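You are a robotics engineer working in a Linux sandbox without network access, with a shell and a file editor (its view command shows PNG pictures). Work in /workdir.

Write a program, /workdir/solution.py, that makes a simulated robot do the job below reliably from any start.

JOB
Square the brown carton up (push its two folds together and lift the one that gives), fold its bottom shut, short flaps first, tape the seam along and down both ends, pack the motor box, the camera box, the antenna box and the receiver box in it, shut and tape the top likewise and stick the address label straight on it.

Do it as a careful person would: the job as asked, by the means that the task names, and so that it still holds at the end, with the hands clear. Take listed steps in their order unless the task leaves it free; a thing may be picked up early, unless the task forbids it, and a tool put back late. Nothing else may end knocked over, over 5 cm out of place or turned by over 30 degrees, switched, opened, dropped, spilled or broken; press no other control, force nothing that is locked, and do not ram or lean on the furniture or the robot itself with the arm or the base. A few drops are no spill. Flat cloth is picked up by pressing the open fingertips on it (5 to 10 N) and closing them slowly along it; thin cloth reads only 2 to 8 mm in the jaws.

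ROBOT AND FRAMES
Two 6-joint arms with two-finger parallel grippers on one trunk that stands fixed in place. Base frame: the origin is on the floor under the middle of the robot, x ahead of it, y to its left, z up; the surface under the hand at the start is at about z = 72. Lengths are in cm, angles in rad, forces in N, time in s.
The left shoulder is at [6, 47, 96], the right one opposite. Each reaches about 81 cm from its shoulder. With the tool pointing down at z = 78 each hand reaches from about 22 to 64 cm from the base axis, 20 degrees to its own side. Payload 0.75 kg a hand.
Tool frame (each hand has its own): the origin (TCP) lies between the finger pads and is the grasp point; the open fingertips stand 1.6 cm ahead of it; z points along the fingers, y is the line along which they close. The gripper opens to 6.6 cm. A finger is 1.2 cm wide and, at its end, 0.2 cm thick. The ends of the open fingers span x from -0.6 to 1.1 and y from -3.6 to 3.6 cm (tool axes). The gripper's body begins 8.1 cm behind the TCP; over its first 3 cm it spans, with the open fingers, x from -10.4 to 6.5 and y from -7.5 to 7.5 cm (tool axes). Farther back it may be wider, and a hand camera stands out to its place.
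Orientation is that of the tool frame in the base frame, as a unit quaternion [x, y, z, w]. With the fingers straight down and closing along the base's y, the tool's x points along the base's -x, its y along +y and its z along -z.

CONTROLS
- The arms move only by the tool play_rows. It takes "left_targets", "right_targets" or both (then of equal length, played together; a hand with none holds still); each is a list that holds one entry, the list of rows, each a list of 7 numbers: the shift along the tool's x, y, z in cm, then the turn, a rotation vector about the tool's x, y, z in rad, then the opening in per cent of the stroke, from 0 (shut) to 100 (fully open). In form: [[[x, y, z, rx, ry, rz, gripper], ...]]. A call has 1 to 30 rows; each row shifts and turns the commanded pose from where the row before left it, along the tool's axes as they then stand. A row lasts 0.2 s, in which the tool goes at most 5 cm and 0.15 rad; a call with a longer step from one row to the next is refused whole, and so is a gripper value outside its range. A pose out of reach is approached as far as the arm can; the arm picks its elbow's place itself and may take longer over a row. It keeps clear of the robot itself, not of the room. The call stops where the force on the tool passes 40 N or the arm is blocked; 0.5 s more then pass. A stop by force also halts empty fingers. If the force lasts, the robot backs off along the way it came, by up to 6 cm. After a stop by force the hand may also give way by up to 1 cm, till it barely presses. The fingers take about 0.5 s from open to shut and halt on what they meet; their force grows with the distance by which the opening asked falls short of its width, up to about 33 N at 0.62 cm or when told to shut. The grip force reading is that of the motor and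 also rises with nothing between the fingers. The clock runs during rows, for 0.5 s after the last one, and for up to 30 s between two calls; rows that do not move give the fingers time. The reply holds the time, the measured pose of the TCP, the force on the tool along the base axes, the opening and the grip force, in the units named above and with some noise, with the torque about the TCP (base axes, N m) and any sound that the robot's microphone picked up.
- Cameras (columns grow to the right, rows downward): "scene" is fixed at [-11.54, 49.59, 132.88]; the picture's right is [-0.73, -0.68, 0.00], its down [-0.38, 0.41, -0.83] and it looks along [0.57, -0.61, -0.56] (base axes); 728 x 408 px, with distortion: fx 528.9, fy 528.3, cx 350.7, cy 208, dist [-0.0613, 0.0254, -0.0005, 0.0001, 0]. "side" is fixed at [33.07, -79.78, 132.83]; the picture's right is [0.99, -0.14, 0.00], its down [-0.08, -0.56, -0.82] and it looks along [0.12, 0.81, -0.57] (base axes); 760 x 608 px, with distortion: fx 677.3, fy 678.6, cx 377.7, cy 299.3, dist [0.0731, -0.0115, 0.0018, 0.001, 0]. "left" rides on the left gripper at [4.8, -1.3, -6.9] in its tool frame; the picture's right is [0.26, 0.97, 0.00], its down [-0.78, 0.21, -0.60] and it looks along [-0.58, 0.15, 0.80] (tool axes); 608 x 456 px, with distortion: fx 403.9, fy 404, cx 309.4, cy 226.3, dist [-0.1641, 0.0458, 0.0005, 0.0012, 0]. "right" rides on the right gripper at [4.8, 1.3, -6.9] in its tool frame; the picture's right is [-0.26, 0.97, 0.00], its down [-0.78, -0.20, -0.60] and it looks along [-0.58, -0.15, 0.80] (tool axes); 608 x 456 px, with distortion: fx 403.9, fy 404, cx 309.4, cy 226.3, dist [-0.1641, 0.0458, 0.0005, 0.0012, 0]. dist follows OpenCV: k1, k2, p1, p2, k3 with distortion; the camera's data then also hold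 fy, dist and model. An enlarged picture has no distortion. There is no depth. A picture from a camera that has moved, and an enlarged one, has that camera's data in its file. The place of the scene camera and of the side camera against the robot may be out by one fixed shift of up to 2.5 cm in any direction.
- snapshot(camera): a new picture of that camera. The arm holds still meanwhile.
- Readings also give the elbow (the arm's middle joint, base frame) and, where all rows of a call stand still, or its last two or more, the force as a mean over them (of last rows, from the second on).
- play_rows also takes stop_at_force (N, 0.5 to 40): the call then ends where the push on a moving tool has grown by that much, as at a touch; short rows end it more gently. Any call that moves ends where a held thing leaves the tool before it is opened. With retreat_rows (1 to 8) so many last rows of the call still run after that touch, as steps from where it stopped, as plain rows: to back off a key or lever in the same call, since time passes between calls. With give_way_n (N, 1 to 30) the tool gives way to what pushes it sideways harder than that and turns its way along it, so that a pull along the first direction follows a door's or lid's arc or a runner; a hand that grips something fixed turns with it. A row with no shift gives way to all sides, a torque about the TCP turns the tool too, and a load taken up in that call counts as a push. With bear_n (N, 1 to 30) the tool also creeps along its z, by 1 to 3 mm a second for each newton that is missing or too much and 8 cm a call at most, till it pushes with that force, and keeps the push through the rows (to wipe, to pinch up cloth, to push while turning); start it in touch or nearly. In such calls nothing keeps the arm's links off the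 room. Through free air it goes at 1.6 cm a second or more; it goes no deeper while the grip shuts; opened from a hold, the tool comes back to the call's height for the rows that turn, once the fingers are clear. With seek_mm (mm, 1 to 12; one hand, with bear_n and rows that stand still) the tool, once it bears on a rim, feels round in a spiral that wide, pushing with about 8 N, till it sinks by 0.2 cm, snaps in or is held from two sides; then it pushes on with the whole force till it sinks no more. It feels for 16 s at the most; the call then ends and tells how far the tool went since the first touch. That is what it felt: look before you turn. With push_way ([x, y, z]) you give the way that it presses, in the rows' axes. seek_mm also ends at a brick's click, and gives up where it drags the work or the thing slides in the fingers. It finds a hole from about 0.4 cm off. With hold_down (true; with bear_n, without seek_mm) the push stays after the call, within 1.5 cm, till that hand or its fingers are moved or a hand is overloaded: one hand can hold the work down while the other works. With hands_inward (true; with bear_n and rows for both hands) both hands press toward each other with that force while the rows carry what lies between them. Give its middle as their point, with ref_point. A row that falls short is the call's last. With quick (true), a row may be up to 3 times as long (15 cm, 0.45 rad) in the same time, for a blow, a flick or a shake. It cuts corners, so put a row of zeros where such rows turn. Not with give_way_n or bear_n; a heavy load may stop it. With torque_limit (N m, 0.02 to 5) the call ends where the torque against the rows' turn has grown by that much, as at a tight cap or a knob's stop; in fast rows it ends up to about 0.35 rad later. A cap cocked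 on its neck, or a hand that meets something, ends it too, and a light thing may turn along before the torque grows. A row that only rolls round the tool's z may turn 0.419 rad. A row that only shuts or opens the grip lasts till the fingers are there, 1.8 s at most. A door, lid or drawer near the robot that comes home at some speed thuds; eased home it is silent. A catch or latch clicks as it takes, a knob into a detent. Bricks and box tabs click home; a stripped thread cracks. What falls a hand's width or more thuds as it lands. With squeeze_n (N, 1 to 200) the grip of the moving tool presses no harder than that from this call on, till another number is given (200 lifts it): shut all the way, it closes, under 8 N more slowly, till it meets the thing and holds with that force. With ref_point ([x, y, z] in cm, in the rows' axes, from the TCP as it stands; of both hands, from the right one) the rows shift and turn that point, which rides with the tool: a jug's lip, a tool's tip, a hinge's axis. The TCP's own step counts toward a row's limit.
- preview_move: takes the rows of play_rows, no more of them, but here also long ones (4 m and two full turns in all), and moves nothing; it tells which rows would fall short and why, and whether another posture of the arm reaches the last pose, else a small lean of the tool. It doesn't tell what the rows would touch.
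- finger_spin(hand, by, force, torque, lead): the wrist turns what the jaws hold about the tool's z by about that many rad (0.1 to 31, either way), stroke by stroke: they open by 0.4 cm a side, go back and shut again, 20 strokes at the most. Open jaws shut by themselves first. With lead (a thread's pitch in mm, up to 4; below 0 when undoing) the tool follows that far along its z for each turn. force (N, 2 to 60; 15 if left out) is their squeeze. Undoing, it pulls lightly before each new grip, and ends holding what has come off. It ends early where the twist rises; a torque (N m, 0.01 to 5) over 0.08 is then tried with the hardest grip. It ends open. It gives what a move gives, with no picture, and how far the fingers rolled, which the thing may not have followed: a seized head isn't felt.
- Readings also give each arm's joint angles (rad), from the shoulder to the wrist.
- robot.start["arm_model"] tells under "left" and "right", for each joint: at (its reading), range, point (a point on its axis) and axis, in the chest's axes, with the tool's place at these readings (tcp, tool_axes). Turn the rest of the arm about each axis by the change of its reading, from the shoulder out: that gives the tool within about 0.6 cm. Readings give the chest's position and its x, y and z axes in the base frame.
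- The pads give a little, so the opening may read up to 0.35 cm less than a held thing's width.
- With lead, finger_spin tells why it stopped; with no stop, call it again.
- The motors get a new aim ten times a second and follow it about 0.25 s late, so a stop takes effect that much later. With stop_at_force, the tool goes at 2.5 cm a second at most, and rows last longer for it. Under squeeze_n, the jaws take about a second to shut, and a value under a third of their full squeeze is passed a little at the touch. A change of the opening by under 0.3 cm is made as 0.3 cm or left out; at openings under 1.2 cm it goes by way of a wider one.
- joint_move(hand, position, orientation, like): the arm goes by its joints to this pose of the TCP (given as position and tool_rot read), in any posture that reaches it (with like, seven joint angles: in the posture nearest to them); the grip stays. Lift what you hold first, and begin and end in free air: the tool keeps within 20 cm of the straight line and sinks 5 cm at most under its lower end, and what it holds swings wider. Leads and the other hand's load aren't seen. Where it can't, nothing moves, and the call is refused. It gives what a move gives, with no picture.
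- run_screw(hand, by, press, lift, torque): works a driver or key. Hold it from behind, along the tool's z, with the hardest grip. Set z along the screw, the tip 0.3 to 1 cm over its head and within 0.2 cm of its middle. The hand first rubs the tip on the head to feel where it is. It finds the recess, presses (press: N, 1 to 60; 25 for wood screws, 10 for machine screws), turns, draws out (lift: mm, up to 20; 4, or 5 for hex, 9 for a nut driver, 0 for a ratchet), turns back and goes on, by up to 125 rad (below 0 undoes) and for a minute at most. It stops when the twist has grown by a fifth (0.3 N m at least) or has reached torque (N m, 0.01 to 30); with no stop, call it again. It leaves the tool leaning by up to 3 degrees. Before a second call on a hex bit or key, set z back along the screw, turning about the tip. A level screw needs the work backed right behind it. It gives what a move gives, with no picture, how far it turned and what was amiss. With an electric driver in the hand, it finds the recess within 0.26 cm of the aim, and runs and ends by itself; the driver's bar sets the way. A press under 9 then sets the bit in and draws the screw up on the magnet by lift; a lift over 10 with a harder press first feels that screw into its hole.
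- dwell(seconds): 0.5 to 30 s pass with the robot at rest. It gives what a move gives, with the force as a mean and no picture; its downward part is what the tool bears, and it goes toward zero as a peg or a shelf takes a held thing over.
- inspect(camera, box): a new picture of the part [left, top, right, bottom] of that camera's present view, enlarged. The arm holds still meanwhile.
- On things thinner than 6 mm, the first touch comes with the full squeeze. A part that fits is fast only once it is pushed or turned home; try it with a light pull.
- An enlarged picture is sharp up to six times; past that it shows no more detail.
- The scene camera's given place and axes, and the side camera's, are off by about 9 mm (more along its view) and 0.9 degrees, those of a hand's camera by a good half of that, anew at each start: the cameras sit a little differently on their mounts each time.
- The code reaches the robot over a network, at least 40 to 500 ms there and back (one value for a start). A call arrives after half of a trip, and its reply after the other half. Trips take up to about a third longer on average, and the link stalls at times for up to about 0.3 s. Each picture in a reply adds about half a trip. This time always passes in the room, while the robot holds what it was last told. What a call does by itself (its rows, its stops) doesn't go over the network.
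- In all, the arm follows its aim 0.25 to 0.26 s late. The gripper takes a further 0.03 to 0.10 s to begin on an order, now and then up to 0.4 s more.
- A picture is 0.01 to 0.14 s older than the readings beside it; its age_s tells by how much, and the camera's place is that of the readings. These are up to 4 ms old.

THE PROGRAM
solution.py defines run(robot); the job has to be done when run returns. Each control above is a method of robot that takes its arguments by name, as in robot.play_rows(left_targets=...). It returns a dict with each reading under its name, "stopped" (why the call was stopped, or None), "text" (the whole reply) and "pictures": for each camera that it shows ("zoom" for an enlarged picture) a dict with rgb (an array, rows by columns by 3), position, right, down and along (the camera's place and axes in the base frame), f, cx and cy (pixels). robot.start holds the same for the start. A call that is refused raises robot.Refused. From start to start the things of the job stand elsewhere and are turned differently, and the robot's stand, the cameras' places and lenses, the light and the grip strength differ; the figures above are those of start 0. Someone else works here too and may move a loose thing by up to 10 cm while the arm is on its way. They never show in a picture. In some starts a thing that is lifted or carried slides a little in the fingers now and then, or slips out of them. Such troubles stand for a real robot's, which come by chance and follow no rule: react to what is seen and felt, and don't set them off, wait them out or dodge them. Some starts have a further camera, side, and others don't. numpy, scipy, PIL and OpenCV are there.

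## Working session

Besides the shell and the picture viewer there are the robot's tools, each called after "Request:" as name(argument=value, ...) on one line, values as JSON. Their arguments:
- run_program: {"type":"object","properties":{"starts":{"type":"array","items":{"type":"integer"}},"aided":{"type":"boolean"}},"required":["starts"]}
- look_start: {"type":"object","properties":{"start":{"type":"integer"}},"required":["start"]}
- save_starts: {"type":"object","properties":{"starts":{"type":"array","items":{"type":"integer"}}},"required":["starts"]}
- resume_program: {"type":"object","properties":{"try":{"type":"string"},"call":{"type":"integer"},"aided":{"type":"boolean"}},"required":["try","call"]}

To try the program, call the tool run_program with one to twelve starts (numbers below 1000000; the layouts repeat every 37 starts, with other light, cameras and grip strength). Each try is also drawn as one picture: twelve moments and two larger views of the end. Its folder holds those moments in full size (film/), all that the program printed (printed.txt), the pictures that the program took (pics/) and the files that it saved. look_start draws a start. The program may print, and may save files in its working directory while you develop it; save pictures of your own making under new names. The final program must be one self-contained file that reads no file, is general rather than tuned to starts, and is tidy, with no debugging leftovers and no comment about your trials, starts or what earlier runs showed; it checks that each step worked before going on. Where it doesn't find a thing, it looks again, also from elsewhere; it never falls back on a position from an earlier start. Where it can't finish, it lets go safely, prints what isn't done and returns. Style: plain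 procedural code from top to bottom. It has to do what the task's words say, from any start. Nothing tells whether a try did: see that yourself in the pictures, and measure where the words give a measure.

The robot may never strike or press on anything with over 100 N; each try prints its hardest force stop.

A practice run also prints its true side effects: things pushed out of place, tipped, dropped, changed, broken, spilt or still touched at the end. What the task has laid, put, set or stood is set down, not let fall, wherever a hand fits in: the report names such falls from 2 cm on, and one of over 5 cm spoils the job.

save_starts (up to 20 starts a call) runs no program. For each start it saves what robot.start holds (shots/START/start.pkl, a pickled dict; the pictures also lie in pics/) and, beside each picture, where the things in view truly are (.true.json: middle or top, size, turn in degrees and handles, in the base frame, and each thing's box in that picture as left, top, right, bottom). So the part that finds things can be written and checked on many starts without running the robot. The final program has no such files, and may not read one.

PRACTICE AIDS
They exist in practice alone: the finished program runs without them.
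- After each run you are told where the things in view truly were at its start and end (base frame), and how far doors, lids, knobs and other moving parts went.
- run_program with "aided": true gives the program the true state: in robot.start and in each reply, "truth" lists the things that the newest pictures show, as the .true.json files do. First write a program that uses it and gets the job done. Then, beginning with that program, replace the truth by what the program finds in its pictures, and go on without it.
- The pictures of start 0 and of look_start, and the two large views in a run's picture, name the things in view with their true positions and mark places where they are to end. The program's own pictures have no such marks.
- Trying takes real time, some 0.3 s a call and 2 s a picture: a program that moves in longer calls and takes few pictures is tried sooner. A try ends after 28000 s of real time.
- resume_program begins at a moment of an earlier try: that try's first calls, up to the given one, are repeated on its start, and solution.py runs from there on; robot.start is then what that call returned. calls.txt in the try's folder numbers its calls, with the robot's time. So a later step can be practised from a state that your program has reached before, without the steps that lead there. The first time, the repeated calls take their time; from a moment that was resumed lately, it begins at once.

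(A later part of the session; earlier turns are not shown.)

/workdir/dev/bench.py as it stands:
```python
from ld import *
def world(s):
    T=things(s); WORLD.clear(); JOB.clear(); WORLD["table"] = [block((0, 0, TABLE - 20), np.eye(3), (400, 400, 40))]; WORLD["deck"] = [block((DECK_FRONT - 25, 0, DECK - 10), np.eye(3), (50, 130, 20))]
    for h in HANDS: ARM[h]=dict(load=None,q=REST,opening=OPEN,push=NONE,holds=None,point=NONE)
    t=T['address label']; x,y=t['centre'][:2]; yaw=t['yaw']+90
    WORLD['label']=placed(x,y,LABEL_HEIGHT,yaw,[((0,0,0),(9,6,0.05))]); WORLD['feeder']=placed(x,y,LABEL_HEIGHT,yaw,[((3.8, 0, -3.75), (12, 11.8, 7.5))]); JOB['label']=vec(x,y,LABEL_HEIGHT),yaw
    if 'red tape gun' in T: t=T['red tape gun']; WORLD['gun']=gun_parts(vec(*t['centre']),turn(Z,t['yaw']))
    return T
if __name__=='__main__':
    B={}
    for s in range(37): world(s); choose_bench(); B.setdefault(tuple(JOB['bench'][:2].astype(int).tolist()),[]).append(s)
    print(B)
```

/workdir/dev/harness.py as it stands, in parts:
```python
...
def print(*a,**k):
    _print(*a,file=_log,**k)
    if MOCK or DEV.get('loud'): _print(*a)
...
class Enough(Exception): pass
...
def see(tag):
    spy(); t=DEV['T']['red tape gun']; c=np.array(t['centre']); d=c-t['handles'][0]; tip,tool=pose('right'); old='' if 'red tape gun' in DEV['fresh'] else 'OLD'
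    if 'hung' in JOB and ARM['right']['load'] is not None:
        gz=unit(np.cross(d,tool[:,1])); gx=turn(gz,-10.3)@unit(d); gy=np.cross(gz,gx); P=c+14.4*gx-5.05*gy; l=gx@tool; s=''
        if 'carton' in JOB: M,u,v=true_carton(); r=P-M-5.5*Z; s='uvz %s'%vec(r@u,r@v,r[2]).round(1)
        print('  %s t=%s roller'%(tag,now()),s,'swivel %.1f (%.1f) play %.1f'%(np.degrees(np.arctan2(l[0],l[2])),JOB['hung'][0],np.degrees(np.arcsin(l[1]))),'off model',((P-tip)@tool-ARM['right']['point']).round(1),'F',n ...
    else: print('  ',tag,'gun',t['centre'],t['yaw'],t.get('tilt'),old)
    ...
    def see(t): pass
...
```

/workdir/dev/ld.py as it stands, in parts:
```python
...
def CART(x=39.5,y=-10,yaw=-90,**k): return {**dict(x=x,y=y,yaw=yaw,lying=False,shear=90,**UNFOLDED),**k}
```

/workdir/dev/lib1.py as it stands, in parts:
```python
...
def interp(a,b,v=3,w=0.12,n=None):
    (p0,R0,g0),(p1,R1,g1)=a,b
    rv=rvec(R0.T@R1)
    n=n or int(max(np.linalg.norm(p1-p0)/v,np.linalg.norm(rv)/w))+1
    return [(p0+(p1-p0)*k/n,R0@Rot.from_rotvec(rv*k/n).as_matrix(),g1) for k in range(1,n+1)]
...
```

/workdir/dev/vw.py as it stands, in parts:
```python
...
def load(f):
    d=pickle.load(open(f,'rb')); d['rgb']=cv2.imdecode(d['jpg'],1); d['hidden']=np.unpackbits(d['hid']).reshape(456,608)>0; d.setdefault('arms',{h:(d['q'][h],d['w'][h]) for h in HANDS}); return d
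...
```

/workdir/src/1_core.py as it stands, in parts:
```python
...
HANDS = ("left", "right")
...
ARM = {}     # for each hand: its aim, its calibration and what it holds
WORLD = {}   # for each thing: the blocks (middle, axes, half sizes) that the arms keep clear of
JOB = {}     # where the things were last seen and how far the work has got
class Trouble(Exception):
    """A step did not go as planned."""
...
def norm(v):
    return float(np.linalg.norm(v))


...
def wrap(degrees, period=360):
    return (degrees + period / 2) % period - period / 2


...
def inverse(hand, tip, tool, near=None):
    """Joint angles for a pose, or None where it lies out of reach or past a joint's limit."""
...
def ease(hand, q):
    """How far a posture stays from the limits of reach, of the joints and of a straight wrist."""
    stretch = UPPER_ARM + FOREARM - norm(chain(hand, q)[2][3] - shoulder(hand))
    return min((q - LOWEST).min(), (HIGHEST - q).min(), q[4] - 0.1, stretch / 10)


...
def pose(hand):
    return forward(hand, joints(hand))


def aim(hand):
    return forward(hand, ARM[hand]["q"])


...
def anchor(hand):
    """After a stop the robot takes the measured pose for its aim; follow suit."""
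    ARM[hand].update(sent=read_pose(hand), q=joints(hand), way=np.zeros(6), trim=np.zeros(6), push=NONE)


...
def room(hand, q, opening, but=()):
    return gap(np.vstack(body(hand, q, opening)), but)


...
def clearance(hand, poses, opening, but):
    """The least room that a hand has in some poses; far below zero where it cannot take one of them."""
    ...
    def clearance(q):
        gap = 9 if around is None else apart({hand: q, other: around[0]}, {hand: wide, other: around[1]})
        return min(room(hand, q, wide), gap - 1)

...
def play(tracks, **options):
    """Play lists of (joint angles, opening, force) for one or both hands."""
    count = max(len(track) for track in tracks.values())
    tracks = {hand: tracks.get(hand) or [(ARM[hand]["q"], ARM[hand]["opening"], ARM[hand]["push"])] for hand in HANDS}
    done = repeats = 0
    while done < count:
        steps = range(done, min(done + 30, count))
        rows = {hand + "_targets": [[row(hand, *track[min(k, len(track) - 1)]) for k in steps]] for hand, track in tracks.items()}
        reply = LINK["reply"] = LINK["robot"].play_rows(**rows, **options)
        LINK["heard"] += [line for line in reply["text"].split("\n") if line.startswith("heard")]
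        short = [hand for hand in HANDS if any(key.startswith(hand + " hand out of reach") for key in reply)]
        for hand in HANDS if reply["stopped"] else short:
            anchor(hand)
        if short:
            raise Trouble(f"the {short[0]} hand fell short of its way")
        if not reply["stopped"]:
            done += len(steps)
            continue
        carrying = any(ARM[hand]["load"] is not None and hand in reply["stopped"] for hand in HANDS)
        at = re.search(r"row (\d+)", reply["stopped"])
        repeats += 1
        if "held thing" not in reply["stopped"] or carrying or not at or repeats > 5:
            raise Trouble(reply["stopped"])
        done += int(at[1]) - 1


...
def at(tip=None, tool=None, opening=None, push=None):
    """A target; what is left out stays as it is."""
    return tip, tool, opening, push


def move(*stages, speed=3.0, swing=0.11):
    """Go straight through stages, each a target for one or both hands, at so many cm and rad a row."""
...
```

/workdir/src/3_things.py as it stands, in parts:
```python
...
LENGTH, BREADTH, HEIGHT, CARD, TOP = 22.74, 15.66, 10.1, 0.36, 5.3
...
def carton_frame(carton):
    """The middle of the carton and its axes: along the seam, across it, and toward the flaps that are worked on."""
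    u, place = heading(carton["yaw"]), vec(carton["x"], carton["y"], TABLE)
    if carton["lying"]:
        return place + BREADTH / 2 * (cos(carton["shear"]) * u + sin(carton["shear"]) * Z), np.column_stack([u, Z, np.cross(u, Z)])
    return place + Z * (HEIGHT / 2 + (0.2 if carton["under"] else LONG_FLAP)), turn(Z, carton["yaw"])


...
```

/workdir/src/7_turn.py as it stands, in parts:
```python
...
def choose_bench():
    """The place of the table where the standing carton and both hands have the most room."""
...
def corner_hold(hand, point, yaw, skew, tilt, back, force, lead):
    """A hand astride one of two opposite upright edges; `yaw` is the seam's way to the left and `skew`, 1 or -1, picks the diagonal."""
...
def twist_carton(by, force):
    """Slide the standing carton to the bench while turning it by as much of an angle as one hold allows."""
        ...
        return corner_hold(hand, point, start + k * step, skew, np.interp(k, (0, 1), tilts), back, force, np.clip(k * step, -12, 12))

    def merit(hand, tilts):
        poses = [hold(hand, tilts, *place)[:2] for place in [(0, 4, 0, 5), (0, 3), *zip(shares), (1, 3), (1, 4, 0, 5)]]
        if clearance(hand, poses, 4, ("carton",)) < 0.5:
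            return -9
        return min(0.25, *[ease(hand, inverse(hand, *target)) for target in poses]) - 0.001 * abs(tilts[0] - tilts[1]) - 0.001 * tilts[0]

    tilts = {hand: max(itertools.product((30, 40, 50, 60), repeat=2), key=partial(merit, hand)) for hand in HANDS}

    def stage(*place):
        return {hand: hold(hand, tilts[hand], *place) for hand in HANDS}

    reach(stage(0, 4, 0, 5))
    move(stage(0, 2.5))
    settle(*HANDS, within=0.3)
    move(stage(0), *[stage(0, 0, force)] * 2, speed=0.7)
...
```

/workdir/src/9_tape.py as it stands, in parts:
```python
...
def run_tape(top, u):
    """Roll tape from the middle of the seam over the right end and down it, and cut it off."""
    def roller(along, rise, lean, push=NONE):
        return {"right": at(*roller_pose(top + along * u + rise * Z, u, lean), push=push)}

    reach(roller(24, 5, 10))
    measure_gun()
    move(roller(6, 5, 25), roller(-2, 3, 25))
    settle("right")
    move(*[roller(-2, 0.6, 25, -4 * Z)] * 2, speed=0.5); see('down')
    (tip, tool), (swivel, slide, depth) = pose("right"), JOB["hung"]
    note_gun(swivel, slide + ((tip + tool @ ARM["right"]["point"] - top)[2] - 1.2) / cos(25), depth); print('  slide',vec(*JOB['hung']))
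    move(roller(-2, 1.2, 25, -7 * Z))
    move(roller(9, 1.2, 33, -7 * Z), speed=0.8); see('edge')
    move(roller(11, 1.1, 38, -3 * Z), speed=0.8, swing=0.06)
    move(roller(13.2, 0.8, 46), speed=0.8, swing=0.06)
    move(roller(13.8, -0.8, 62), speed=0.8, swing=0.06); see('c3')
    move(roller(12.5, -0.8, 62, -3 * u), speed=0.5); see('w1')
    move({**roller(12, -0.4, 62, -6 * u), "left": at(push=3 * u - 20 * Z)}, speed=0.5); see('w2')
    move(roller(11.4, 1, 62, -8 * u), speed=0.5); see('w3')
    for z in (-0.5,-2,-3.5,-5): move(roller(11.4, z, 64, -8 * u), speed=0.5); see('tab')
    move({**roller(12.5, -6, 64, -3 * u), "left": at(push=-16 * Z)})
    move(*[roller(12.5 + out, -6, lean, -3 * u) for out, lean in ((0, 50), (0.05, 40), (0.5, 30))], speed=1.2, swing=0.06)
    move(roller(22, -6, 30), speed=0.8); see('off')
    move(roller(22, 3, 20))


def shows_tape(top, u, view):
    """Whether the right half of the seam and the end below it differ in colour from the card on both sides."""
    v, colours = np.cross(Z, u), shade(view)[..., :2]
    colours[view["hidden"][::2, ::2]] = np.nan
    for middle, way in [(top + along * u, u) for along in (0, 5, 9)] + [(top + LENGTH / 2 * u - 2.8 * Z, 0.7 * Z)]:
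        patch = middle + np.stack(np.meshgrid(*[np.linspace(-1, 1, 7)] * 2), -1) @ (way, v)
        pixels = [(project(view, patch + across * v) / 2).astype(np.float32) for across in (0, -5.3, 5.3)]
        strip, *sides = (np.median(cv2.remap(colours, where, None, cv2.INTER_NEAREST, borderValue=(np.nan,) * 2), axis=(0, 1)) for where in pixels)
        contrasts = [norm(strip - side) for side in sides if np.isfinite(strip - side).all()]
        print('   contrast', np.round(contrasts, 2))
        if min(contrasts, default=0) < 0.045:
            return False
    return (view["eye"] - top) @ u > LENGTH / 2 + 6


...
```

```bash
cd /workdir && W=150 dev/lg 111_start6 . | grep -v "gun err\|^hung\|^slide\|^tw" | sed 's/swivel [^)]*)//; s/grip.*//' | head -70
```

```text
385.1 carton x 38.2 y -10.8 yaw -90.5 N50 R95 F50 L95 err [ 0.2 -0.2 0.1] yaw 0.5 q=0.93
428.3 heard: rip
down t=428.3 roller uvz [-1.1 0.6 0.7]  play -0.3 off model [-0.5 -0.3 -0.3] F [15. 9. 8.] w 2.17 
433.8 heard: rip, rip, rip
edge t=433.8 roller uvz [9.3 0.6 0.7]  play 2.4 off model [-0.3 0.8 0.5] F [10. 4. 7.] w 2.18 
c3 t=440.2 roller uvz [14. 0.7 -1.4]  play -0.5 off model [-0.4 -0.4 0.3] F [ 1. 0. -1.] w 2.18 
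w1 t=441.7 roller uvz [12.6 0.9 -1.6]  play -2.7 off model [-0.4 -1.3 0.1] F [12. -8. -6.] w 2.24 
442.9 heard: rip
w2 t=442.9 roller uvz [12.7 0.8 -2.1]  play -6.5 off model [-0.3 -2.7 -0.1] F [ 6. -8. -6.] w 2.29 
w3 t=444.5 roller uvz [12.6 1.1 -0.9]  play -6.6 off model [-0.3 -2.8 -0.2] F [ 1. -11. -11.] w 2.34 
tab t=446.3 roller uvz [12.6 1.4 -2.3]  play -6.9 off model [-0.3 -3. -0.2] F [ 0. -11. 1.] w 2.35 
447.7 heard: rip
tab t=447.7 roller uvz [12.6 1.5 -3.9]  play -6.9 off model [-0.3 -3. -0.2] F [ 1. -12. 2.] w 2.35 
tab t=449.3 roller uvz [12.6 1.7 -5.2]  play -7.0 off model [-0.4 -2.9 -0.1] F [ 1. -11. 2.] w 2.35 
tab t=450.7 roller uvz [12.6 1.6 -6.6]  play -6.9 off model [-0.2 -3. -0.1] F [ 0. -11. 1.] w 2.35 
457.9 heard: snap
off t=457.9 roller uvz [24.2 0.5 -7.2]  play -5.9 off model [-0.3 -2.5 0.1] F [-10. 2. -9.] w 2.29 
contrast [0.66 0.63]
contrast [0.63 0.61]
contrast [0.59 0.57]
contrast [0.27 0.27]
carton [30.8, -10.5, 84.6] -91.0 90 Bb=90.5 Fb=90.6 Lb=97.7 Rb=96.1
CHECKPOINT tape_half2 call 265 t=476.6 real=390
481.0 carton x 38.6 y -10.9 yaw -270.8 N90 R95 F90 L95 err [ 0.1 -0.3 0.1] yaw 0.2 q=0.91
514.3 carton x 39.5 y -9.7 yaw -168.1 N90 R95 F78 L95 err [0.6 0.3 0.1] yaw 0.9 q=0.92
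540.5 carton x 39.8 y -10.3 yaw -94.0 N90 R95 F90 L95 err [0.1 0.2 0.1] yaw 0.0 q=0.93
down t=589.0 roller uvz [-1.3 -0. 0.7]  play -0.4 off model [-0.3 -0.3 -0.4] F [17. 10. 6.] w 2.17 
590.2 heard: rip
594.4 heard: rip, rip, rip
edge t=594.4 roller uvz [9.6 0.2 0.6]  play 1.0 off model [-0.5 0.2 0.6] F [12. 4. 7.] w 2.18 
c3 t=600.9 roller uvz [13.3 -0.2 -1.2]  play -0.2 off model [-0.5 -0.3 0.3] F [ 1. 1. -1.] w 2.17 
w1 t=602.3 roller uvz [12.3 -0. -2. ]  play -4.6 off model [-0.5 -2. 0.1] F [11. -6. -5.] w 2.25 
603.5 heard: rip
w2 t=603.5 roller uvz [12.2 0.1 -2. ]  play -6.4 off model [-0.4 -2.7 -0.2] F [ 1. -8. -10.] w 2.29 
605.1 heard: rip
w3 t=605.1 roller uvz [ 9.9 -0.4 0.9]  play -6.3 off model [ 0.2 -2.4 0.4] F [ 2. -1. -9.] w 2.3 
tab t=606.9 roller uvz [ 8.8 -0.1 0.7]  play -3.6 off model [-0.4 -1.6 0.2] F [ 1. -0. 2.] w 2.24 
608.5 heard: rip
tab t=608.5 roller uvz [ 7.9 -0.1 1. ]  play 0.9 off model [-0.3 0.1 0.3] F [ 1. -3. 4.] w 2.18 
tab t=610.1 roller uvz [7.3 0. 0.8]  play 3.7 off model [-0.4 1.3 0.4] F [ 2. -2. 6.] w 2.21 
611.8 heard: rip
tab t=611.8 roller uvz [6.7 0.2 0.8]  play 6.8 off model [-0.2 2.5 0.4] F [ 2. -2. 8.] w 2.27 
613.6 heard: rip
616.6 heard: rip, rip
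620.3 heard: rip, rip, snap
off t=620.3 roller uvz [23.5 -0.5 -7.2]  play -6.1 off model [-0.1 -2.6 0.6] F [-6. 2. -6.] w 2.29 
contrast [0.65 0.65]
contrast [0.62 0.62]
contrast [0.58 0.57]
contrast [0.01 0.01]
contrast [0.52 0.52]
contrast [0.48 0.47]
contrast [0.44 0.43]
contrast [0.03 0.03]
contrast [0.1 0.14]
contrast [0.16 0.15]
contrast [0.21 0.21]
contrast [0.15 0.16]
contrast [0.1 0.14]
contrast [0.16 0.15]
contrast [0.21 0.21]
contrast [0.15 0.16]
TROUBLE 646.8 call 362 tape_half:1722 > locate:984 the tape is not to be seen
tape half: the tape is not to be seen
carton [47.6, -11.1, 84.6] 86.0 90 Bb=90.9 Fb=90.6 Lb=98 Rb=101.1
Stopped, because the tape is not to be seen. Not done: taping the bottom, packing the boxes, shutting the top, taping the top, sticking the label on.
CHECKPOINT end call 366 t=652.3 real=574
```

```bash
cd /workdir && python3 - <<'P'
s=open('src/9_tape.py').read()
a=s.index("    move(roller(13.8, -0.8, 62)"); b=s.index("    move(*[roller(12.5 + out")
s=s[:a]+'''    move(roller(13.8, -1, 62), speed=0.8, swing=0.06)
    move(roller(12.5, -1, 62, -3 * u), {**roller(11.5, -0.4, 62, -7 * u), "left": at(push=3 * u - 20 * Z)}, speed=0.4); see('w2')
    move(roller(11.5, -5.4, 64, -7 * u), speed=0.4); see('tab')
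    move({**roller(12.5, -5.6, 64, -3 * u), "left": at(push=-16 * Z)})
'''+s[b:]
s=s.replace("roller(12.5 + out, -6, lean","roller(12.5 + out, -5.6, lean").replace("roller(22, -6, 30)","roller(22, -5.6, 30)")
s=s.replace("[(top + LENGTH / 2 * u - 2.8 * Z, 0.7 * Z)]","[(top + LENGTH / 2 * u - down * Z, 0.5 * Z) for down in (1.6, 3.4)]")
open('src/9_tape.py','w').write(s)
P
W=190 dev/lg 110_start4 'tape_half4' | grep -v "heard\|gun err" | cut -c1-170 | head -20; sed -n '/CHECKPOINT tape_half3/,/CHECKPOINT tape_half4/p' runs/110_start4/log.txt | grep "carton" | cut -c1-150
```

```text
CHECKPOINT tape_half4 call 606 t=1133.7 real=1136
1137.5 carton x 37.1 y -9.8 yaw -273.9 N90 R95 F90 L95 err [-0. 0.4 0. ] yaw 0.1 q=0.89
TROUBLE 1148.8 call 613 tape_half:1712 > centre_carton:1449 > twist_carton:1434 > move:412 a straight move leaves the arm's reach
tape half: a straight move leaves the arm's reach
1158.4 carton x 36.6 y -10.8 yaw -275.9 N90 R95 F90 L95 err [-0.1 0. 0. ] yaw -0.9 q=0.88
TROUBLE 1169.8 call 626 tape_half:1712 > centre_carton:1449 > twist_carton:1434 > move:412 a straight move leaves the arm's reach
tape half: a straight move leaves the arm's reach
1179.4 carton x 36.0 y -11.5 yaw -279.3 N90 R95 F90 L95 err [-0.1 -0.1 0. ] yaw -0.3 q=0.88
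TROUBLE 1190.5 call 639 tape_half:1712 > centre_carton:1449 > twist_carton:1434 > move:412 a straight move leaves the arm's reach
tape half: a straight move leaves the arm's reach
1200.2 carton x 35.5 y -12.3 yaw -282.6 N90 R95 F90 L95 err [-0.1 -0. 0. ] yaw -0.6 q=0.89
TROUBLE 1211.3 call 650 tape_half:1712 > centre_carton:1449 > twist_carton:1434 > move:412 a straight move leaves the arm's reach
tape half: a straight move leaves the arm's reach
carton [27.5, -10.7, 77.2] 79.0 90 Bt=90.3 Ft=90.5 Lt=96.1 Rt=92.6
Stopped, because a straight move leaves the arm's reach. Not done: taping the top, sticking the label on.
CHECKPOINT end call 654 t=1217.3 real=1205
     948.5 carton  x 37.0 y -9.8 yaw -93.8 N50 R95 F50 L95 err [ 0.1 -0.1  0. ] yaw 0.2 q=0.89 cpu 1.0
     1052.3 carton  x 37.0 y -9.4 yaw -94.9 N90 R95 F90 L95 err [-0.1  0.5  0. ] yaw -0.9 q=0.89 cpu 0.9
   carton [29.5, -9.6, 77.2] 86.0 90 Bt=90.5 Ft=90.6 Lt=97 Rt=93.8
```

```bash
cd /workdir/dev && cat > t19.py <<'P'
from ld import *
c=pickle.load(open('/workdir/runs/110_start4/ck_tape_half4.pkl','rb')); ARM.update(c['ARM']); WORLD.update(c['WORLD']); JOB.update(c['JOB'])
print(JOB['bench'],JOB['carton'])
middle, yaw, bench = carton_frame(JOB["carton"])[0], -273.9, JOB["bench"]; by=wrap(-90-yaw-30)+30; print(by)
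holds = []
for skew in (1, -1):
    diagonal = 102 + wrap(yaw + 34.6 * skew - 102, 180)
    if 44 < diagonal < 160: holds.append((np.clip(by, 48 - diagonal, 158 - diagonal), diagonal - 34.6 * skew, skew))
step, start, skew = min(holds, key=lambda hold: abs(by - hold[0])); print(holds)
shares = np.linspace(0, 1, 12)
def hold(hand, tilts, k, back=0.0, force=0.0, rise=0.0):
    point = middle + (3 + rise) * Z + k * (bench - middle) * (1, 1, 0)
    return corner_hold(hand, point, start + k * step, skew, np.interp(k, (0, 1), tilts), back, force, np.clip(k * step, -12, 12))
for hand in HANDS:
  for tilts in ((30,30),(40,40),(50,50),(60,60),(70,70)):
    out=[]
    for place in [(0, 4, 0, 5), (0, 3), *zip(shares[::2]), (1,), (1, 3), (1, 4, 0, 5)]:
        q=inverse(hand,*hold(hand,tilts,*place)[:2]); out.append('  None  ' if q is None else '%.2f/%.1f'%(ease(hand,q),room(hand,q,4,('carton',))))
    print(hand[0],tilts[0],*out)
P
python3 t19.py
```

```text
[ 38. -10.  72.] {'x': np.float64(36.968231355789726), 'y': np.float64(-9.448296301259465), 'yaw': np.float64(-274.88037787867245), 'lying': False, 'shear': 90, 'near': 90, 'right': np.int64(95), 'far': 90, 'left': np.int64(95), 'under': 90}
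183.89999999999998
[(np.float64(37.299999999999955), 86.10000000000005, 1), (np.float64(106.5), 86.1, -1)]
l 30 0.37/8.8 0.26/7.1 0.25/7.1 0.42/7.1 0.54/7.1 0.38/4.5 0.13/0.4   None   0.15/-1.6 0.11/-3.2 0.21/0.8
l 40 0.41/10.3 0.32/7.8 0.30/7.8 0.48/7.8 0.54/7.8 0.37/5.0 0.23/1.5 0.08/0.1 0.17/-1.2 0.23/-2.3 0.14/2.6
l 50 0.44/11.9 0.35/7.9 0.32/7.9 0.50/7.9 0.48/7.9 0.27/5.6 0.06/2.9 -0.03/0.6 0.06/-0.4 0.05/-0.4 0.11/2.9
l 60 0.44/13.0 0.36/8.0 0.33/8.0 0.50/8.0 0.53/8.0 0.36/6.4 0.25/4.2 0.25/1.7 0.30/0.9 0.24/-0.1 0.35/3.1
l 70 0.42/13.1 0.35/8.1 0.30/8.1 0.47/8.1 0.58/8.1 0.57/7.2 0.52/4.9 0.54/2.5 0.57/1.7 0.51/0.6 0.57/3.3
r 30 0.15/2.3   None     None   0.15/4.4 0.37/7.1 0.55/7.1 0.44/7.1 0.28/7.1 0.18/7.1 0.14/7.1 0.23/11.4
r 40 0.39/3.5 0.10/1.4 0.14/1.4 0.37/5.1 0.57/7.8 0.66/7.8 0.52/7.8 0.35/7.8 0.26/7.8 0.23/7.8 0.31/12.8
r 50 0.30/5.2 0.35/2.4 0.30/2.8 0.44/5.8 0.59/7.9 0.72/7.9 0.58/7.9 0.42/7.9 0.33/7.9 0.31/7.9 0.38/12.9
r 60 0.28/5.8 0.17/3.0 0.15/4.0 0.34/6.7 0.52/8.0 0.69/8.0 0.62/8.0 0.46/8.0 0.38/8.0 0.36/8.0 0.43/13.0
r 70 0.42/6.2 0.24/3.6 0.26/4.6 0.39/7.5 0.53/8.1 0.69/8.1 0.64/8.1 0.49/8.1 0.42/8.1 0.41/8.1 0.47/13.1
```

```bash
cd /workdir && python3 - <<'P'
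s=open('src/7_turn.py').read()
s=s.replace('''        if clearance(hand, poses, 4, ("carton",)) < 0.5:
            return -9
''','''        clear = clearance(hand, poses, 4, ("carton",))
        if clear < 0.5:
            return clear - 9
''').replace("itertools.product((30, 40, 50, 60), repeat=2)","itertools.product((30, 40, 50, 60, 70), repeat=2)")
open('src/7_turn.py','w').write(s)
P
cd dev; cat > t20.py <<'P'
from bench import *
import functools
bad=0
def move(*st,**k):
    for s in st:
        for h,t in s.items():
            if t[0] is None: continue
            q=inverse(h,*t[:2]); L[h].append((-9,-9,0) if q is None else (ease(h,q),room(h,q,4,('carton',)),np.degrees(np.arcsin(-t[1][2,2]))))
reach=lambda s: move(s); settle=lambda *a,**k:0; twlog=lambda *a:0
for s,b in ((0,(39,-10)),(4,(38,-10)),(7,(37,-10)),(12,(37,-14)),(20,(37,-17))):
  world(s); choose_bench(); print(s,JOB['bench'])
  for under in (0,90):
    for yaw,dx in ((-270,0),(-275,-1.5),(-167,-1),(-176,-1)):
        L={h:[] for h in HANDS}; JOB['carton']=CART(JOB['bench'][0]+dx,JOB['bench'][1],yaw,near=90,far=90,left=95,right=95,under=under)
        twist_carton(wrap(-90-yaw-30)+30,5); print('   ',under,yaw,*['%s e%.2f r%.1f t%.0f-%.0f'%(h[0],*np.min(L[h],0)[:2],L[h][0][2],L[h][-1][2]) for h in HANDS],end=' |')
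    print()
P
python3 t20.py; sed -n '/call 65/,$p' ../runs/110_start3/log.txt | head -4 | cut -c1-220; python3 - <<'P'
from ld import *
c=pickle.load(open('/workdir/runs/110_start3/ck_end.pkl','rb')); print(c['reply']['text'][:1200]); print(c['ARM']['right']['holds'],c['ARM']['right']['q'],c['ARM']['right']['offset'])
P
```

```text
0 [ 39. -10.  72.]
TROUBLE 112.7 call 65 park_box:1149 > put_on_deck:1128 > go:417 > move:413 > play:367 the right hand fell short of its way
   at t=112.7 l p=[ 36.1  39.3 106.3] p-aim=[-0.41  0.13  0.13] lag=[  8  19 -13 -11   1   9] F=[ 2. -1.  0.] w=6.6
   at t=112.7 r p=[13.  -4.7 85.2] p-aim=[0. 0. 0.] lag=[0 0 0 0 0 0] F=[2. 1. 5.] w=4.31
park box: the right hand fell short of its way
time_s: 148.1
left_position: [14.15, 44.67, 120.75]
left_tool_rot: [-0.033, 0.988, -0.058, 0.141]
left_contact_force: [1.2, -1.4, 3.5]
left_wrist_torque: [-0.01, -0.24, 0.11]
left_width: 6.6
left_grasp_force: 0.0
left_joint angles: [0.094, -0.89, 0.0, 1.717, 0.087, 2.016, 0.209]
left_elbow: [-13.5, 48.81, 119.49]
right_position: [13.51, -4.17, 85.46]
right_tool_rot: [0.921, 0.015, -0.389, -0.015]
right_contact_force: [0.6, -0.1, 5.0]
right_wrist_torque: [-0.23, 0.08, 0.23]
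right_width: 4.31
right_grasp_force: 21.6
right_joint angles: [1.096, 0.651, 0.0, 1.515, 0.707, 1.438, -2.347]
right_elbow: [16.49, -26.62, 116.2]
right hand out of reach, approached as far as the arm can: row 2 (row 2: the arm would meet the robot's body; short by 0.3 cm and 0.0 rad)
left joints allow a turn about the tool's z of: [3.316, -2.793]
right joints allow a turn about the tool's z of: [0.175, 0.0]
chest position: [-0.0, 0.01, 95.99]
chest axes: [[1.0, 0.0, 0.0], [0.0, 1.0, 0.0], [0.0, 0.0, 1.0]]
('camera box', array([0.74, 0.  , 1.4 ]), array([[-0.67,  0.  ,  0.74],
       [ 0.  ,  1.  ,  0.  ],
       [-0.74,  0.  , -0.67]]), 6.6) [ 1.08  0.65  1.51  0.71  1.49 -2.31] [-0.01 -0.   -0.01  0.01  0.05  0.04]Traceback (most recent call last):
  File "/workdir/dev/t20.py", line 15, in <module>
    twist_carton(wrap(-90-yaw-30)+30,5); print('   ',under,yaw,*['%s e%.2f r%.1f t%.0f-%.0f'%(h[0],*np.min(L[h],0)[:2],L[h][0][2],L[h][-1][2]) for h in HANDS],end=' |')
    ~~~~~~~~~~~~^^^^^^^^^^^^^^^^^^^^^^^
  File "/workdir/src/7_turn.py", line 79, in twist_carton
    reach(stage(0, 4, 0, 5))
    ~~~~~^^^^^^^^^^^^^^^^^^^
  File "/workdir/src/1_core.py", line 491, in reach
    travel({hand: (inverse(hand, tip, tool), ARM[hand]["opening"] if opening is None else opening)
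    ~~~~~~^^^^^^^^^^^^^^^^^^^^^^^^^^^^^^^^^^^^^^^^^^^^^^^^^^^^^^^^^^^^^^^^^^^^^^^^^^^^^^^^^^^^^^^^
            for hand, (tip, tool, opening, _) in targets.items()})
            ^^^^^^^^^^^^^^^^^^^^^^^^^^^^^^^^^^^^^^^^^^^^^^^^^^^^^^
  File "/workdir/src/1_core.py", line 480, in travel
    play(tracks)
    ~~~~^^^^^^^^
  File "/workdir/src/1_core.py", line 360, in play
    rows = {hand + "_targets": [[row(hand, *track[min(k, len(track) - 1)]) for k in steps]] for hand, track in tracks.items()}
                                 ~~~^^^^^^^^^^^^^^^^^^^^^^^^^^^^^^^^^^^^^^
  File "/workdir/src/1_core.py", line 340, in row
    arm["way"] = np.clip(arm["way"] + (q - arm["q"]) / 0.002, -1, 1)
                         ~~~^^^^^^^
KeyError: 'way'
```

```bash
cd /workdir && python3 - <<'P'
s=open('src/1_core.py').read()
s=s.replace('''        for hand in HANDS if reply["stopped"] else short:
            anchor(hand)
        if short:
            raise Trouble(f"the {short[0]} hand fell short of its way")
''','''        astray = [hand for hand in short if norm(pose(hand)[0] - aim(hand)[0]) > 1.3 or ARM[hand]["push"].any()]
        for hand in HANDS if reply["stopped"] else short:
            anchor(hand)
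        if astray:
            raise Trouble(f"the {astray[0]} hand fell short of its way")
''')
open('src/1_core.py','w').write(s)
P
grep -h "out of reach" runs/*/log.txt runs/*/printed.txt 2>/dev/null | cut -c1-200 | sort | uniq -c | sort -rn | head -5
cd dev; sed -i 's/^from bench import \*/exec(open("bench.py").read().replace("from ld import *",open("ld.py").read()).replace("if __name__","if 0 and __name__"))/' t20.py; python3 t20.py
```

```text
      2 <run_path>.Trouble: a pose is out of reach
      2     raise Trouble("a pose is out of reach")
0 [ 39. -10.  72.]
    0 -270 l e0.31 r5.9 t40-60 r e0.31 r6.7 t30-40 |    0 -275 l e0.31 r5.9 t40-60 r e0.31 r4.4 t30-40 |    0 -167 l e0.34 r7.3 t30-60 r e0.40 r5.6 t30-30 |    0 -176 l e0.40 r5.9 t60-60 r e0.31 r14.5 t30-40 |
    90 -270 l e0.27 r1.3 t40-70 r e0.27 r3.7 t50-50 |    90 -275 l e0.26 r1.3 t40-70 r e0.27 r2.8 t50-50 |    90 -167 l e0.28 r2.8 t40-70 r e0.36 r2.8 t50-50 |    90 -176 l e0.49 r1.3 t70-70 r e0.27 r7.9 t50-50 |
4 [ 39. -10.  72.]
    0 -270 l e0.31 r5.9 t40-60 r e0.31 r6.7 t30-40 |    0 -275 l e0.31 r5.9 t40-60 r e0.31 r4.4 t30-40 |    0 -167 l e0.34 r9.5 t30-60 r e0.40 r5.6 t30-30 |    0 -176 l e0.40 r5.9 t60-60 r e0.31 r14.5 t30-40 |
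    90 -270 l e0.27 r1.3 t40-70 r e0.27 r3.7 t50-50 |    90 -275 l e0.26 r1.3 t40-70 r e0.27 r2.8 t50-50 |    90 -167 l e0.28 r5.6 t40-70 r e0.36 r2.8 t50-50 |    90 -176 l e0.49 r1.3 t70-70 r e0.27 r7.9 t50-50 |
7 [ 37. -10.  72.]
    0 -270 l e0.28 r4.7 t40-60 r e0.32 r5.1 t30-30 |    0 -275 l e0.28 r4.7 t40-60 r e0.27 r3.3 t30-30 |    0 -167 l e0.31 r7.2 t30-60 r e0.36 r4.1 t30-30 |    0 -176 l e0.39 r4.7 t60-60 r e0.32 r14.5 t30-30 |
    90 -270 l e0.19 r-0.1 t30-70 r e0.33 r2.8 t50-50 |    90 -275 l e0.19 r-0.1 t30-70 r e0.28 r0.9 t50-50 |    90 -167 l e0.29 r1.6 t30-70 r e0.35 r1.6 t50-50 |    90 -176 l e0.47 r-0.1 t70-70 r e0.27 r7.1 t30-40 |
12 [ 37. -16.  72.]
    0 -270 l e0.27 r4.7 t30-60 r e0.36 r5.1 t30-30 |    0 -275 l e0.27 r4.7 t30-60 r e0.26 r3.3 t30-30 |    0 -167 l e0.31 r8.1 t30-60 r e0.35 r4.1 t30-30 |    0 -176 l e0.50 r4.7 t60-60 r e0.36 r14.5 t30-30 |
    90 -270 l e0.16 r-0.1 t30-70 r e0.39 r2.8 t50-50 |    90 -275 l e0.14 r-0.1 t30-70 r e0.34 r0.9 t50-50 |    90 -167 l e0.19 r3.3 t40-60 r e0.41 r1.6 t50-50 |    90 -176 l e0.39 r-0.1 t70-70 r e0.31 r7.1 t30-40 |
20 [ 37. -17.  72.]
    0 -270 l e0.27 r4.7 t30-60 r e0.37 r5.1 t30-30 |    0 -275 l e0.25 r4.7 t40-60 r e0.26 r3.3 t30-30 |    0 -167 l e0.28 r8.1 t30-60 r e0.35 r4.1 t30-30 |    0 -176 l e0.49 r4.7 t60-60 r e0.37 r14.5 t30-30 |
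    90 -270 l e0.13 r-0.1 t30-70 r e0.40 r2.8 t50-50 |    90 -275 l e0.11 r-0.1 t30-70 r e0.33 r0.9 t50-50 |    90 -167 l e0.16 r3.3 t40-60 r e0.40 r1.6 t50-50 |    90 -176 l e0.36 r-0.1 t70-70 r e0.32 r7.1 t30-40 |
```

```bash
cd /workdir && python3 - <<'P'
s=open('src/7_turn.py').read()
s=s.replace('''102 + wrap(yaw + 34.6 * skew - 102, 180)
        if 44 < diagonal < 160:
            holds.append((np.clip(by, 48 - diagonal, 158 - diagonal)''','''95 + wrap(yaw + 34.6 * skew - 95, 180)
        if 35 < diagonal < 155:
            holds.append((np.clip(by, 41 - diagonal, 152 - diagonal)''')
open('src/7_turn.py','w').write(s)
P
cd dev; sed -i 's/((-270,0),(-275,-1.5),(-167,-1),(-176,-1))/((-275,-1.5),(-173,0),(-179,-1),(-179,1.5))/' t20.py; python3 t20.py
```

```text
0 [ 39. -10.  72.]
    0 -275 l e0.27 r6.4 t30-60 r e0.31 r4.4 t30-30 |    0 -173 l e0.27 r7.0 t30-60 r e0.37 r5.2 t30-30 |    0 -179 l e0.22 r8.9 t40-60 r e0.28 r3.6 t30-30 |    0 -179 l e0.08 r5.6 t30-30 r e0.34 r5.2 t30-30 |
    90 -275 l e0.26 r1.8 t40-70 r e0.30 r2.8 t50-50 |    90 -173 l e0.16 r1.5 t40-60 r e0.32 r2.8 t50-50 |    90 -179 l e0.11 r1.5 t40-40 r e0.26 r1.2 t50-50 |    90 -179 l e-9.00 r-9.0 t30-30 r e0.28 r2.8 t50-50 |
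4 [ 39. -10.  72.]
    0 -275 l e0.27 r6.4 t30-60 r e0.31 r4.4 t30-30 |    0 -173 l e0.27 r9.5 t30-60 r e0.37 r5.2 t30-30 |    0 -179 l e0.22 r9.5 t40-60 r e0.28 r3.6 t30-30 |    0 -179 l e0.08 r5.6 t30-30 r e0.34 r5.2 t30-30 |
    90 -275 l e0.26 r1.8 t40-70 r e0.30 r2.8 t50-50 |    90 -173 l e0.16 r4.5 t40-60 r e0.32 r2.8 t50-50 |    90 -179 l e0.11 r1.8 t40-40 r e0.26 r1.2 t50-50 |    90 -179 l e-9.00 r-9.0 t30-30 r e0.28 r2.8 t50-50 |
7 [ 37. -10.  72.]
    0 -275 l e0.30 r5.0 t40-60 r e0.27 r3.3 t30-30 |    0 -173 l e0.32 r6.9 t30-60 r e0.33 r3.8 t30-30 |    0 -179 l e0.29 r6.9 t30-60 r e0.32 r5.1 t40-40 |    0 -179 l e0.20 r8.1 t40-60 r e0.30 r3.8 t30-30 |
    90 -275 l e0.22 r0.4 t30-70 r e0.28 r0.9 t50-50 |    90 -173 l e0.25 r3.2 t50-70 r e0.31 r1.4 t50-50 |    90 -179 l e0.20 r3.4 t50-70 r e0.21 r0.9 t70-70 |    90 -179 l e0.09 r1.5 t40-60 r e0.27 r1.7 t50-50 |
12 [ 37. -16.  72.]
    0 -275 l e0.27 r5.0 t30-60 r e0.26 r3.3 t30-30 |    0 -173 l e0.18 r8.1 t30-60 r e0.32 r3.8 t30-30 |    0 -179 l e0.09 r7.5 t30-50 r e0.31 r5.1 t40-40 |    0 -179 l e-9.00 r-9.0 t0-0 r e0.32 r3.8 t30-30 |
    90 -275 l e0.14 r0.4 t30-70 r e0.34 r0.9 t50-50 |    90 -173 l e-9.00 r-9.0 t30-0 r e0.40 r1.4 t50-50 |    90 -179 l e-9.00 r-9.0 t30-0 r e0.21 r0.9 t70-70 |    90 -179 l e-9.00 r-9.0 t0-0 r e0.38 r1.7 t50-50 |
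20 [ 37. -17.  72.]
    0 -275 l e0.25 r5.0 t40-60 r e0.26 r3.3 t30-30 |    0 -173 l e0.14 r7.5 t30-50 r e0.32 r3.8 t30-30 |    0 -179 l e-9.00 r-9.0 t30-0 r e0.30 r5.1 t40-40 |    0 -179 l e-9.00 r-9.0 t0-0 r e0.31 r3.8 t30-30 |
    90 -275 l e0.11 r0.4 t30-70 r e0.33 r0.9 t50-50 |    90 -173 l e-9.00 r-9.0 t30-0 r e0.39 r1.4 t50-50 |    90 -179 l e-9.00 r-9.0 t30-0 r e0.22 r0.9 t70-70 |    90 -179 l e-9.00 r-9.0 t0-0 r e0.39 r1.7 t50-50 |
```

```bash
cd /workdir && wc -l src/*.py && cat src/7_turn.py
```

```text
  513 src/1_core.py
  257 src/2_sight.py
  166 src/3_things.py
   74 src/4_find.py
  140 src/5_boxes.py
  203 src/6_square.py
  115 src/7_turn.py
   98 src/8_flaps.py
  156 src/9_tape.py
   46 src/9a_pack.py
  146 src/9b_label.py
   88 src/9c_job.py
 2002 total
# ---------------------------------------------------------------- turning the carton

def choose_bench():
    """The place of the table where the standing carton and both hands have the most room."""
    u, options = -Y, []
    swept = np.vstack([(15.5 * CIRCLE + Z * z) @ frame(u, Z).T + 17 * Z for z in (-11.6, -6, 0, 6, 11.6)] + [14 * CIRCLE + Z * z for z in (1, 7)])
    for foot in (vec(x, y, TABLE) for x in np.arange(37, 42) for y in range(-17, -7)):
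        rooms = [clearance(hand, [clamp_pose(hand, foot + rise * Z, u, roll, 0, back) for back in (0, 2.5)], OPEN, ("carton",))
                 for hand in HANDS for rise, roll in ((12.6, 90), (9.1, 75), (9, 255))]
        options.append((min(gap(foot + swept, ("table", "carton")), *rooms, 2.2) - 0.1 * abs(foot[0] - 39.5) - 0.05 * abs(foot[1] + 10), foot))
    JOB["bench"] = max(options, key=lambda option: option[0])[1]


def clamp(point, yaw, roll, tilt, back=0.0, force=0.0):
    u = heading(yaw)
    return {hand: at(*clamp_pose(hand, point, u, roll, tilt, back), push=-SIDE[hand] * force * u) for hand in HANDS}


def roll_carton(start, end, height, openings, force):
    """Clamp the carton between the hands, roll it over at a height and set it down; start and end are (point, yaw, roll, tilt)."""
    def part_way(k, z):
        point, *angles = (a + (b - a) * k for a, b in zip(start, end))
        return vec(*point[:2], z), *angles

    reach({hand: at(tip + 5 * Z, tool, openings[hand]) for hand, (tip, tool, _, _) in clamp(*start, 3).items()})
    move(clamp(*start, 2))
    settle(*HANDS)
    move(clamp(*start, 0.2), *[clamp(*start, 0.2, force)] * 3, speed=0.6)
    lifted = [clamp(*part_way(k, height), 0.2, force) for k in np.linspace(0, 1, int(abs(end[2] - start[2]) / 10) + 2)]
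    move(*lifted, clamp(*part_way(1, end[0][2] + 1.2), 0.2, force), speed=1.5, swing=0.09)
    move(*[clamp(*end, 0.2, force)] * 2, *[clamp(*end, 0.2)] * 2, clamp(*end, 1.5), speed=0.6)
    move(clamp(*end, 3), clamp(end[0] + 5 * Z, *end[1:], 3.5))


def stand_up():
    """Stand the carton on the bench with its bottom flaps up."""
    middle, _ = carton_frame(JOB["carton"])
    bench = JOB["bench"]
    roll_carton((middle + 0.8 * Z, JOB["carton"]["yaw"], 0, 10), (bench + vec(0.8, 0, 12.6), -90, 90, 0), 89, dict(left=0, right=OPEN), 5)
    set_carton(x=bench[0], y=bench[1], yaw=-90, lying=False, shear=90)


def corner_hold(hand, point, yaw, skew, tilt, back, force, lead):
    """A hand astride one of two opposite upright edges; `yaw` is the seam's way to the left and `skew`, 1 or -1, picks the diagonal."""
    s, corner, bisector = SIDE[hand], turn(Z, yaw) @ vec(LENGTH, skew * BREADTH, 0) / 2, yaw + 45 * skew
    facing = (bisector + 95) / 2
    inward = s * heading(facing)
    tip = point - s * (corner - 2 * heading(2 * bisector - facing)) - (0.4 + back) * inward
    return at(tip, frame(inward * cos(tilt) - Z * sin(tilt), np.cross(Z, inward)), 4, s * force * turn(Z, -lead) @ unit(corner))


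def twist_carton(by, force):
    """Slide the standing carton to the bench while turning it by as much of an angle as one hold allows."""
    middle, yaw, bench = carton_frame(JOB["carton"])[0], JOB["carton"]["yaw"], JOB["bench"]
    holds = []
    for skew in (1, -1):
        diagonal = 95 + wrap(yaw + 34.6 * skew - 95, 180)
        if 35 < diagonal < 155:
            holds.append((np.clip(by, 41 - diagonal, 152 - diagonal), diagonal - 34.6 * skew, skew))
    step, start, skew = min(holds, key=lambda hold: abs(by - hold[0]))
    shares = np.linspace(0, 1, 12)

    def hold(hand, tilts, k, back=0.0, force=0.0, rise=0.0):
        point = middle + (3 + rise) * Z + k * (bench - middle) * (1, 1, 0)
        return corner_hold(hand, point, start + k * step, skew, np.interp(k, (0, 1), tilts), back, force, np.clip(k * step, -12, 12))

    def merit(hand, tilts):
        poses = [hold(hand, tilts, *place)[:2] for place in [(0, 4, 0, 5), (0, 3), *zip(shares), (1, 3), (1, 4, 0, 5)]]
        clear = clearance(hand, poses, 4, ("carton",))
        if clear < 0.5:
            return clear - 9
        return min(0.25, *[ease(hand, inverse(hand, *target)) for target in poses]) - 0.001 * abs(tilts[0] - tilts[1]) - 0.001 * tilts[0]

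    tilts = {hand: max(itertools.product((30, 40, 50, 60, 70), repeat=2), key=partial(merit, hand)) for hand in HANDS}

    def stage(*place):
        return {hand: hold(hand, tilts[hand], *place) for hand in HANDS}

    reach(stage(0, 4, 0, 5))
    move(stage(0, 2.5))
    settle(*HANDS, within=0.3)
    move(stage(0), *[stage(0, 0, force)] * 2, speed=0.7)
    move(*[stage(k, 0, force) for k in shares], speed=1.4)
    move(stage(1)); twlog('eased', start + step)
    move(stage(1, 3), speed=1.4)
    move(stage(1, 4, 0, 5))
    set_carton(x=bench[0], y=bench[1], yaw=yaw + step)


def centre_carton(*free):
    """Look at the standing carton, and bring it to the bench with u to the right if it is not there; returns its middle and u."""
    for _ in range(7):
        middle, u = locate_carton(*free)
        off = wrap(-90 - JOB["carton"]["yaw"] - 30) + 30
        bench, force = JOB["bench"], 9 if JOB["carton"]["under"] else 5
        if abs(off) < 7 and norm((middle - bench)[:2]) < 1.8:
            return middle, u
        twist_carton(off, force)
    raise Trouble("the carton does not turn into place")


def swap_ends():
    """Name the carton's ends the other way round, so that centring it turns it half round."""
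    carton = JOB["carton"]
    set_carton(yaw=carton["yaw"] - 180, **{flap: carton[other] for flap, other in zip(FLAPS, FLAPS[2:] + FLAPS[:2])})


def turn_over():
    """Turn the carton from its taped bottom up to its open top up."""
    middle, _ = centre_carton()
    bench = JOB["bench"]
    roll_carton((middle - 3.5 * Z, JOB["carton"]["yaw"], 75, 0), (bench + 9 * Z, -90, 255, 0), 92, dict(left=OPEN, right=OPEN), 7)
    set_carton(x=bench[0], y=bench[1], yaw=-90, **{**UNFOLDED, "under": 90})
```

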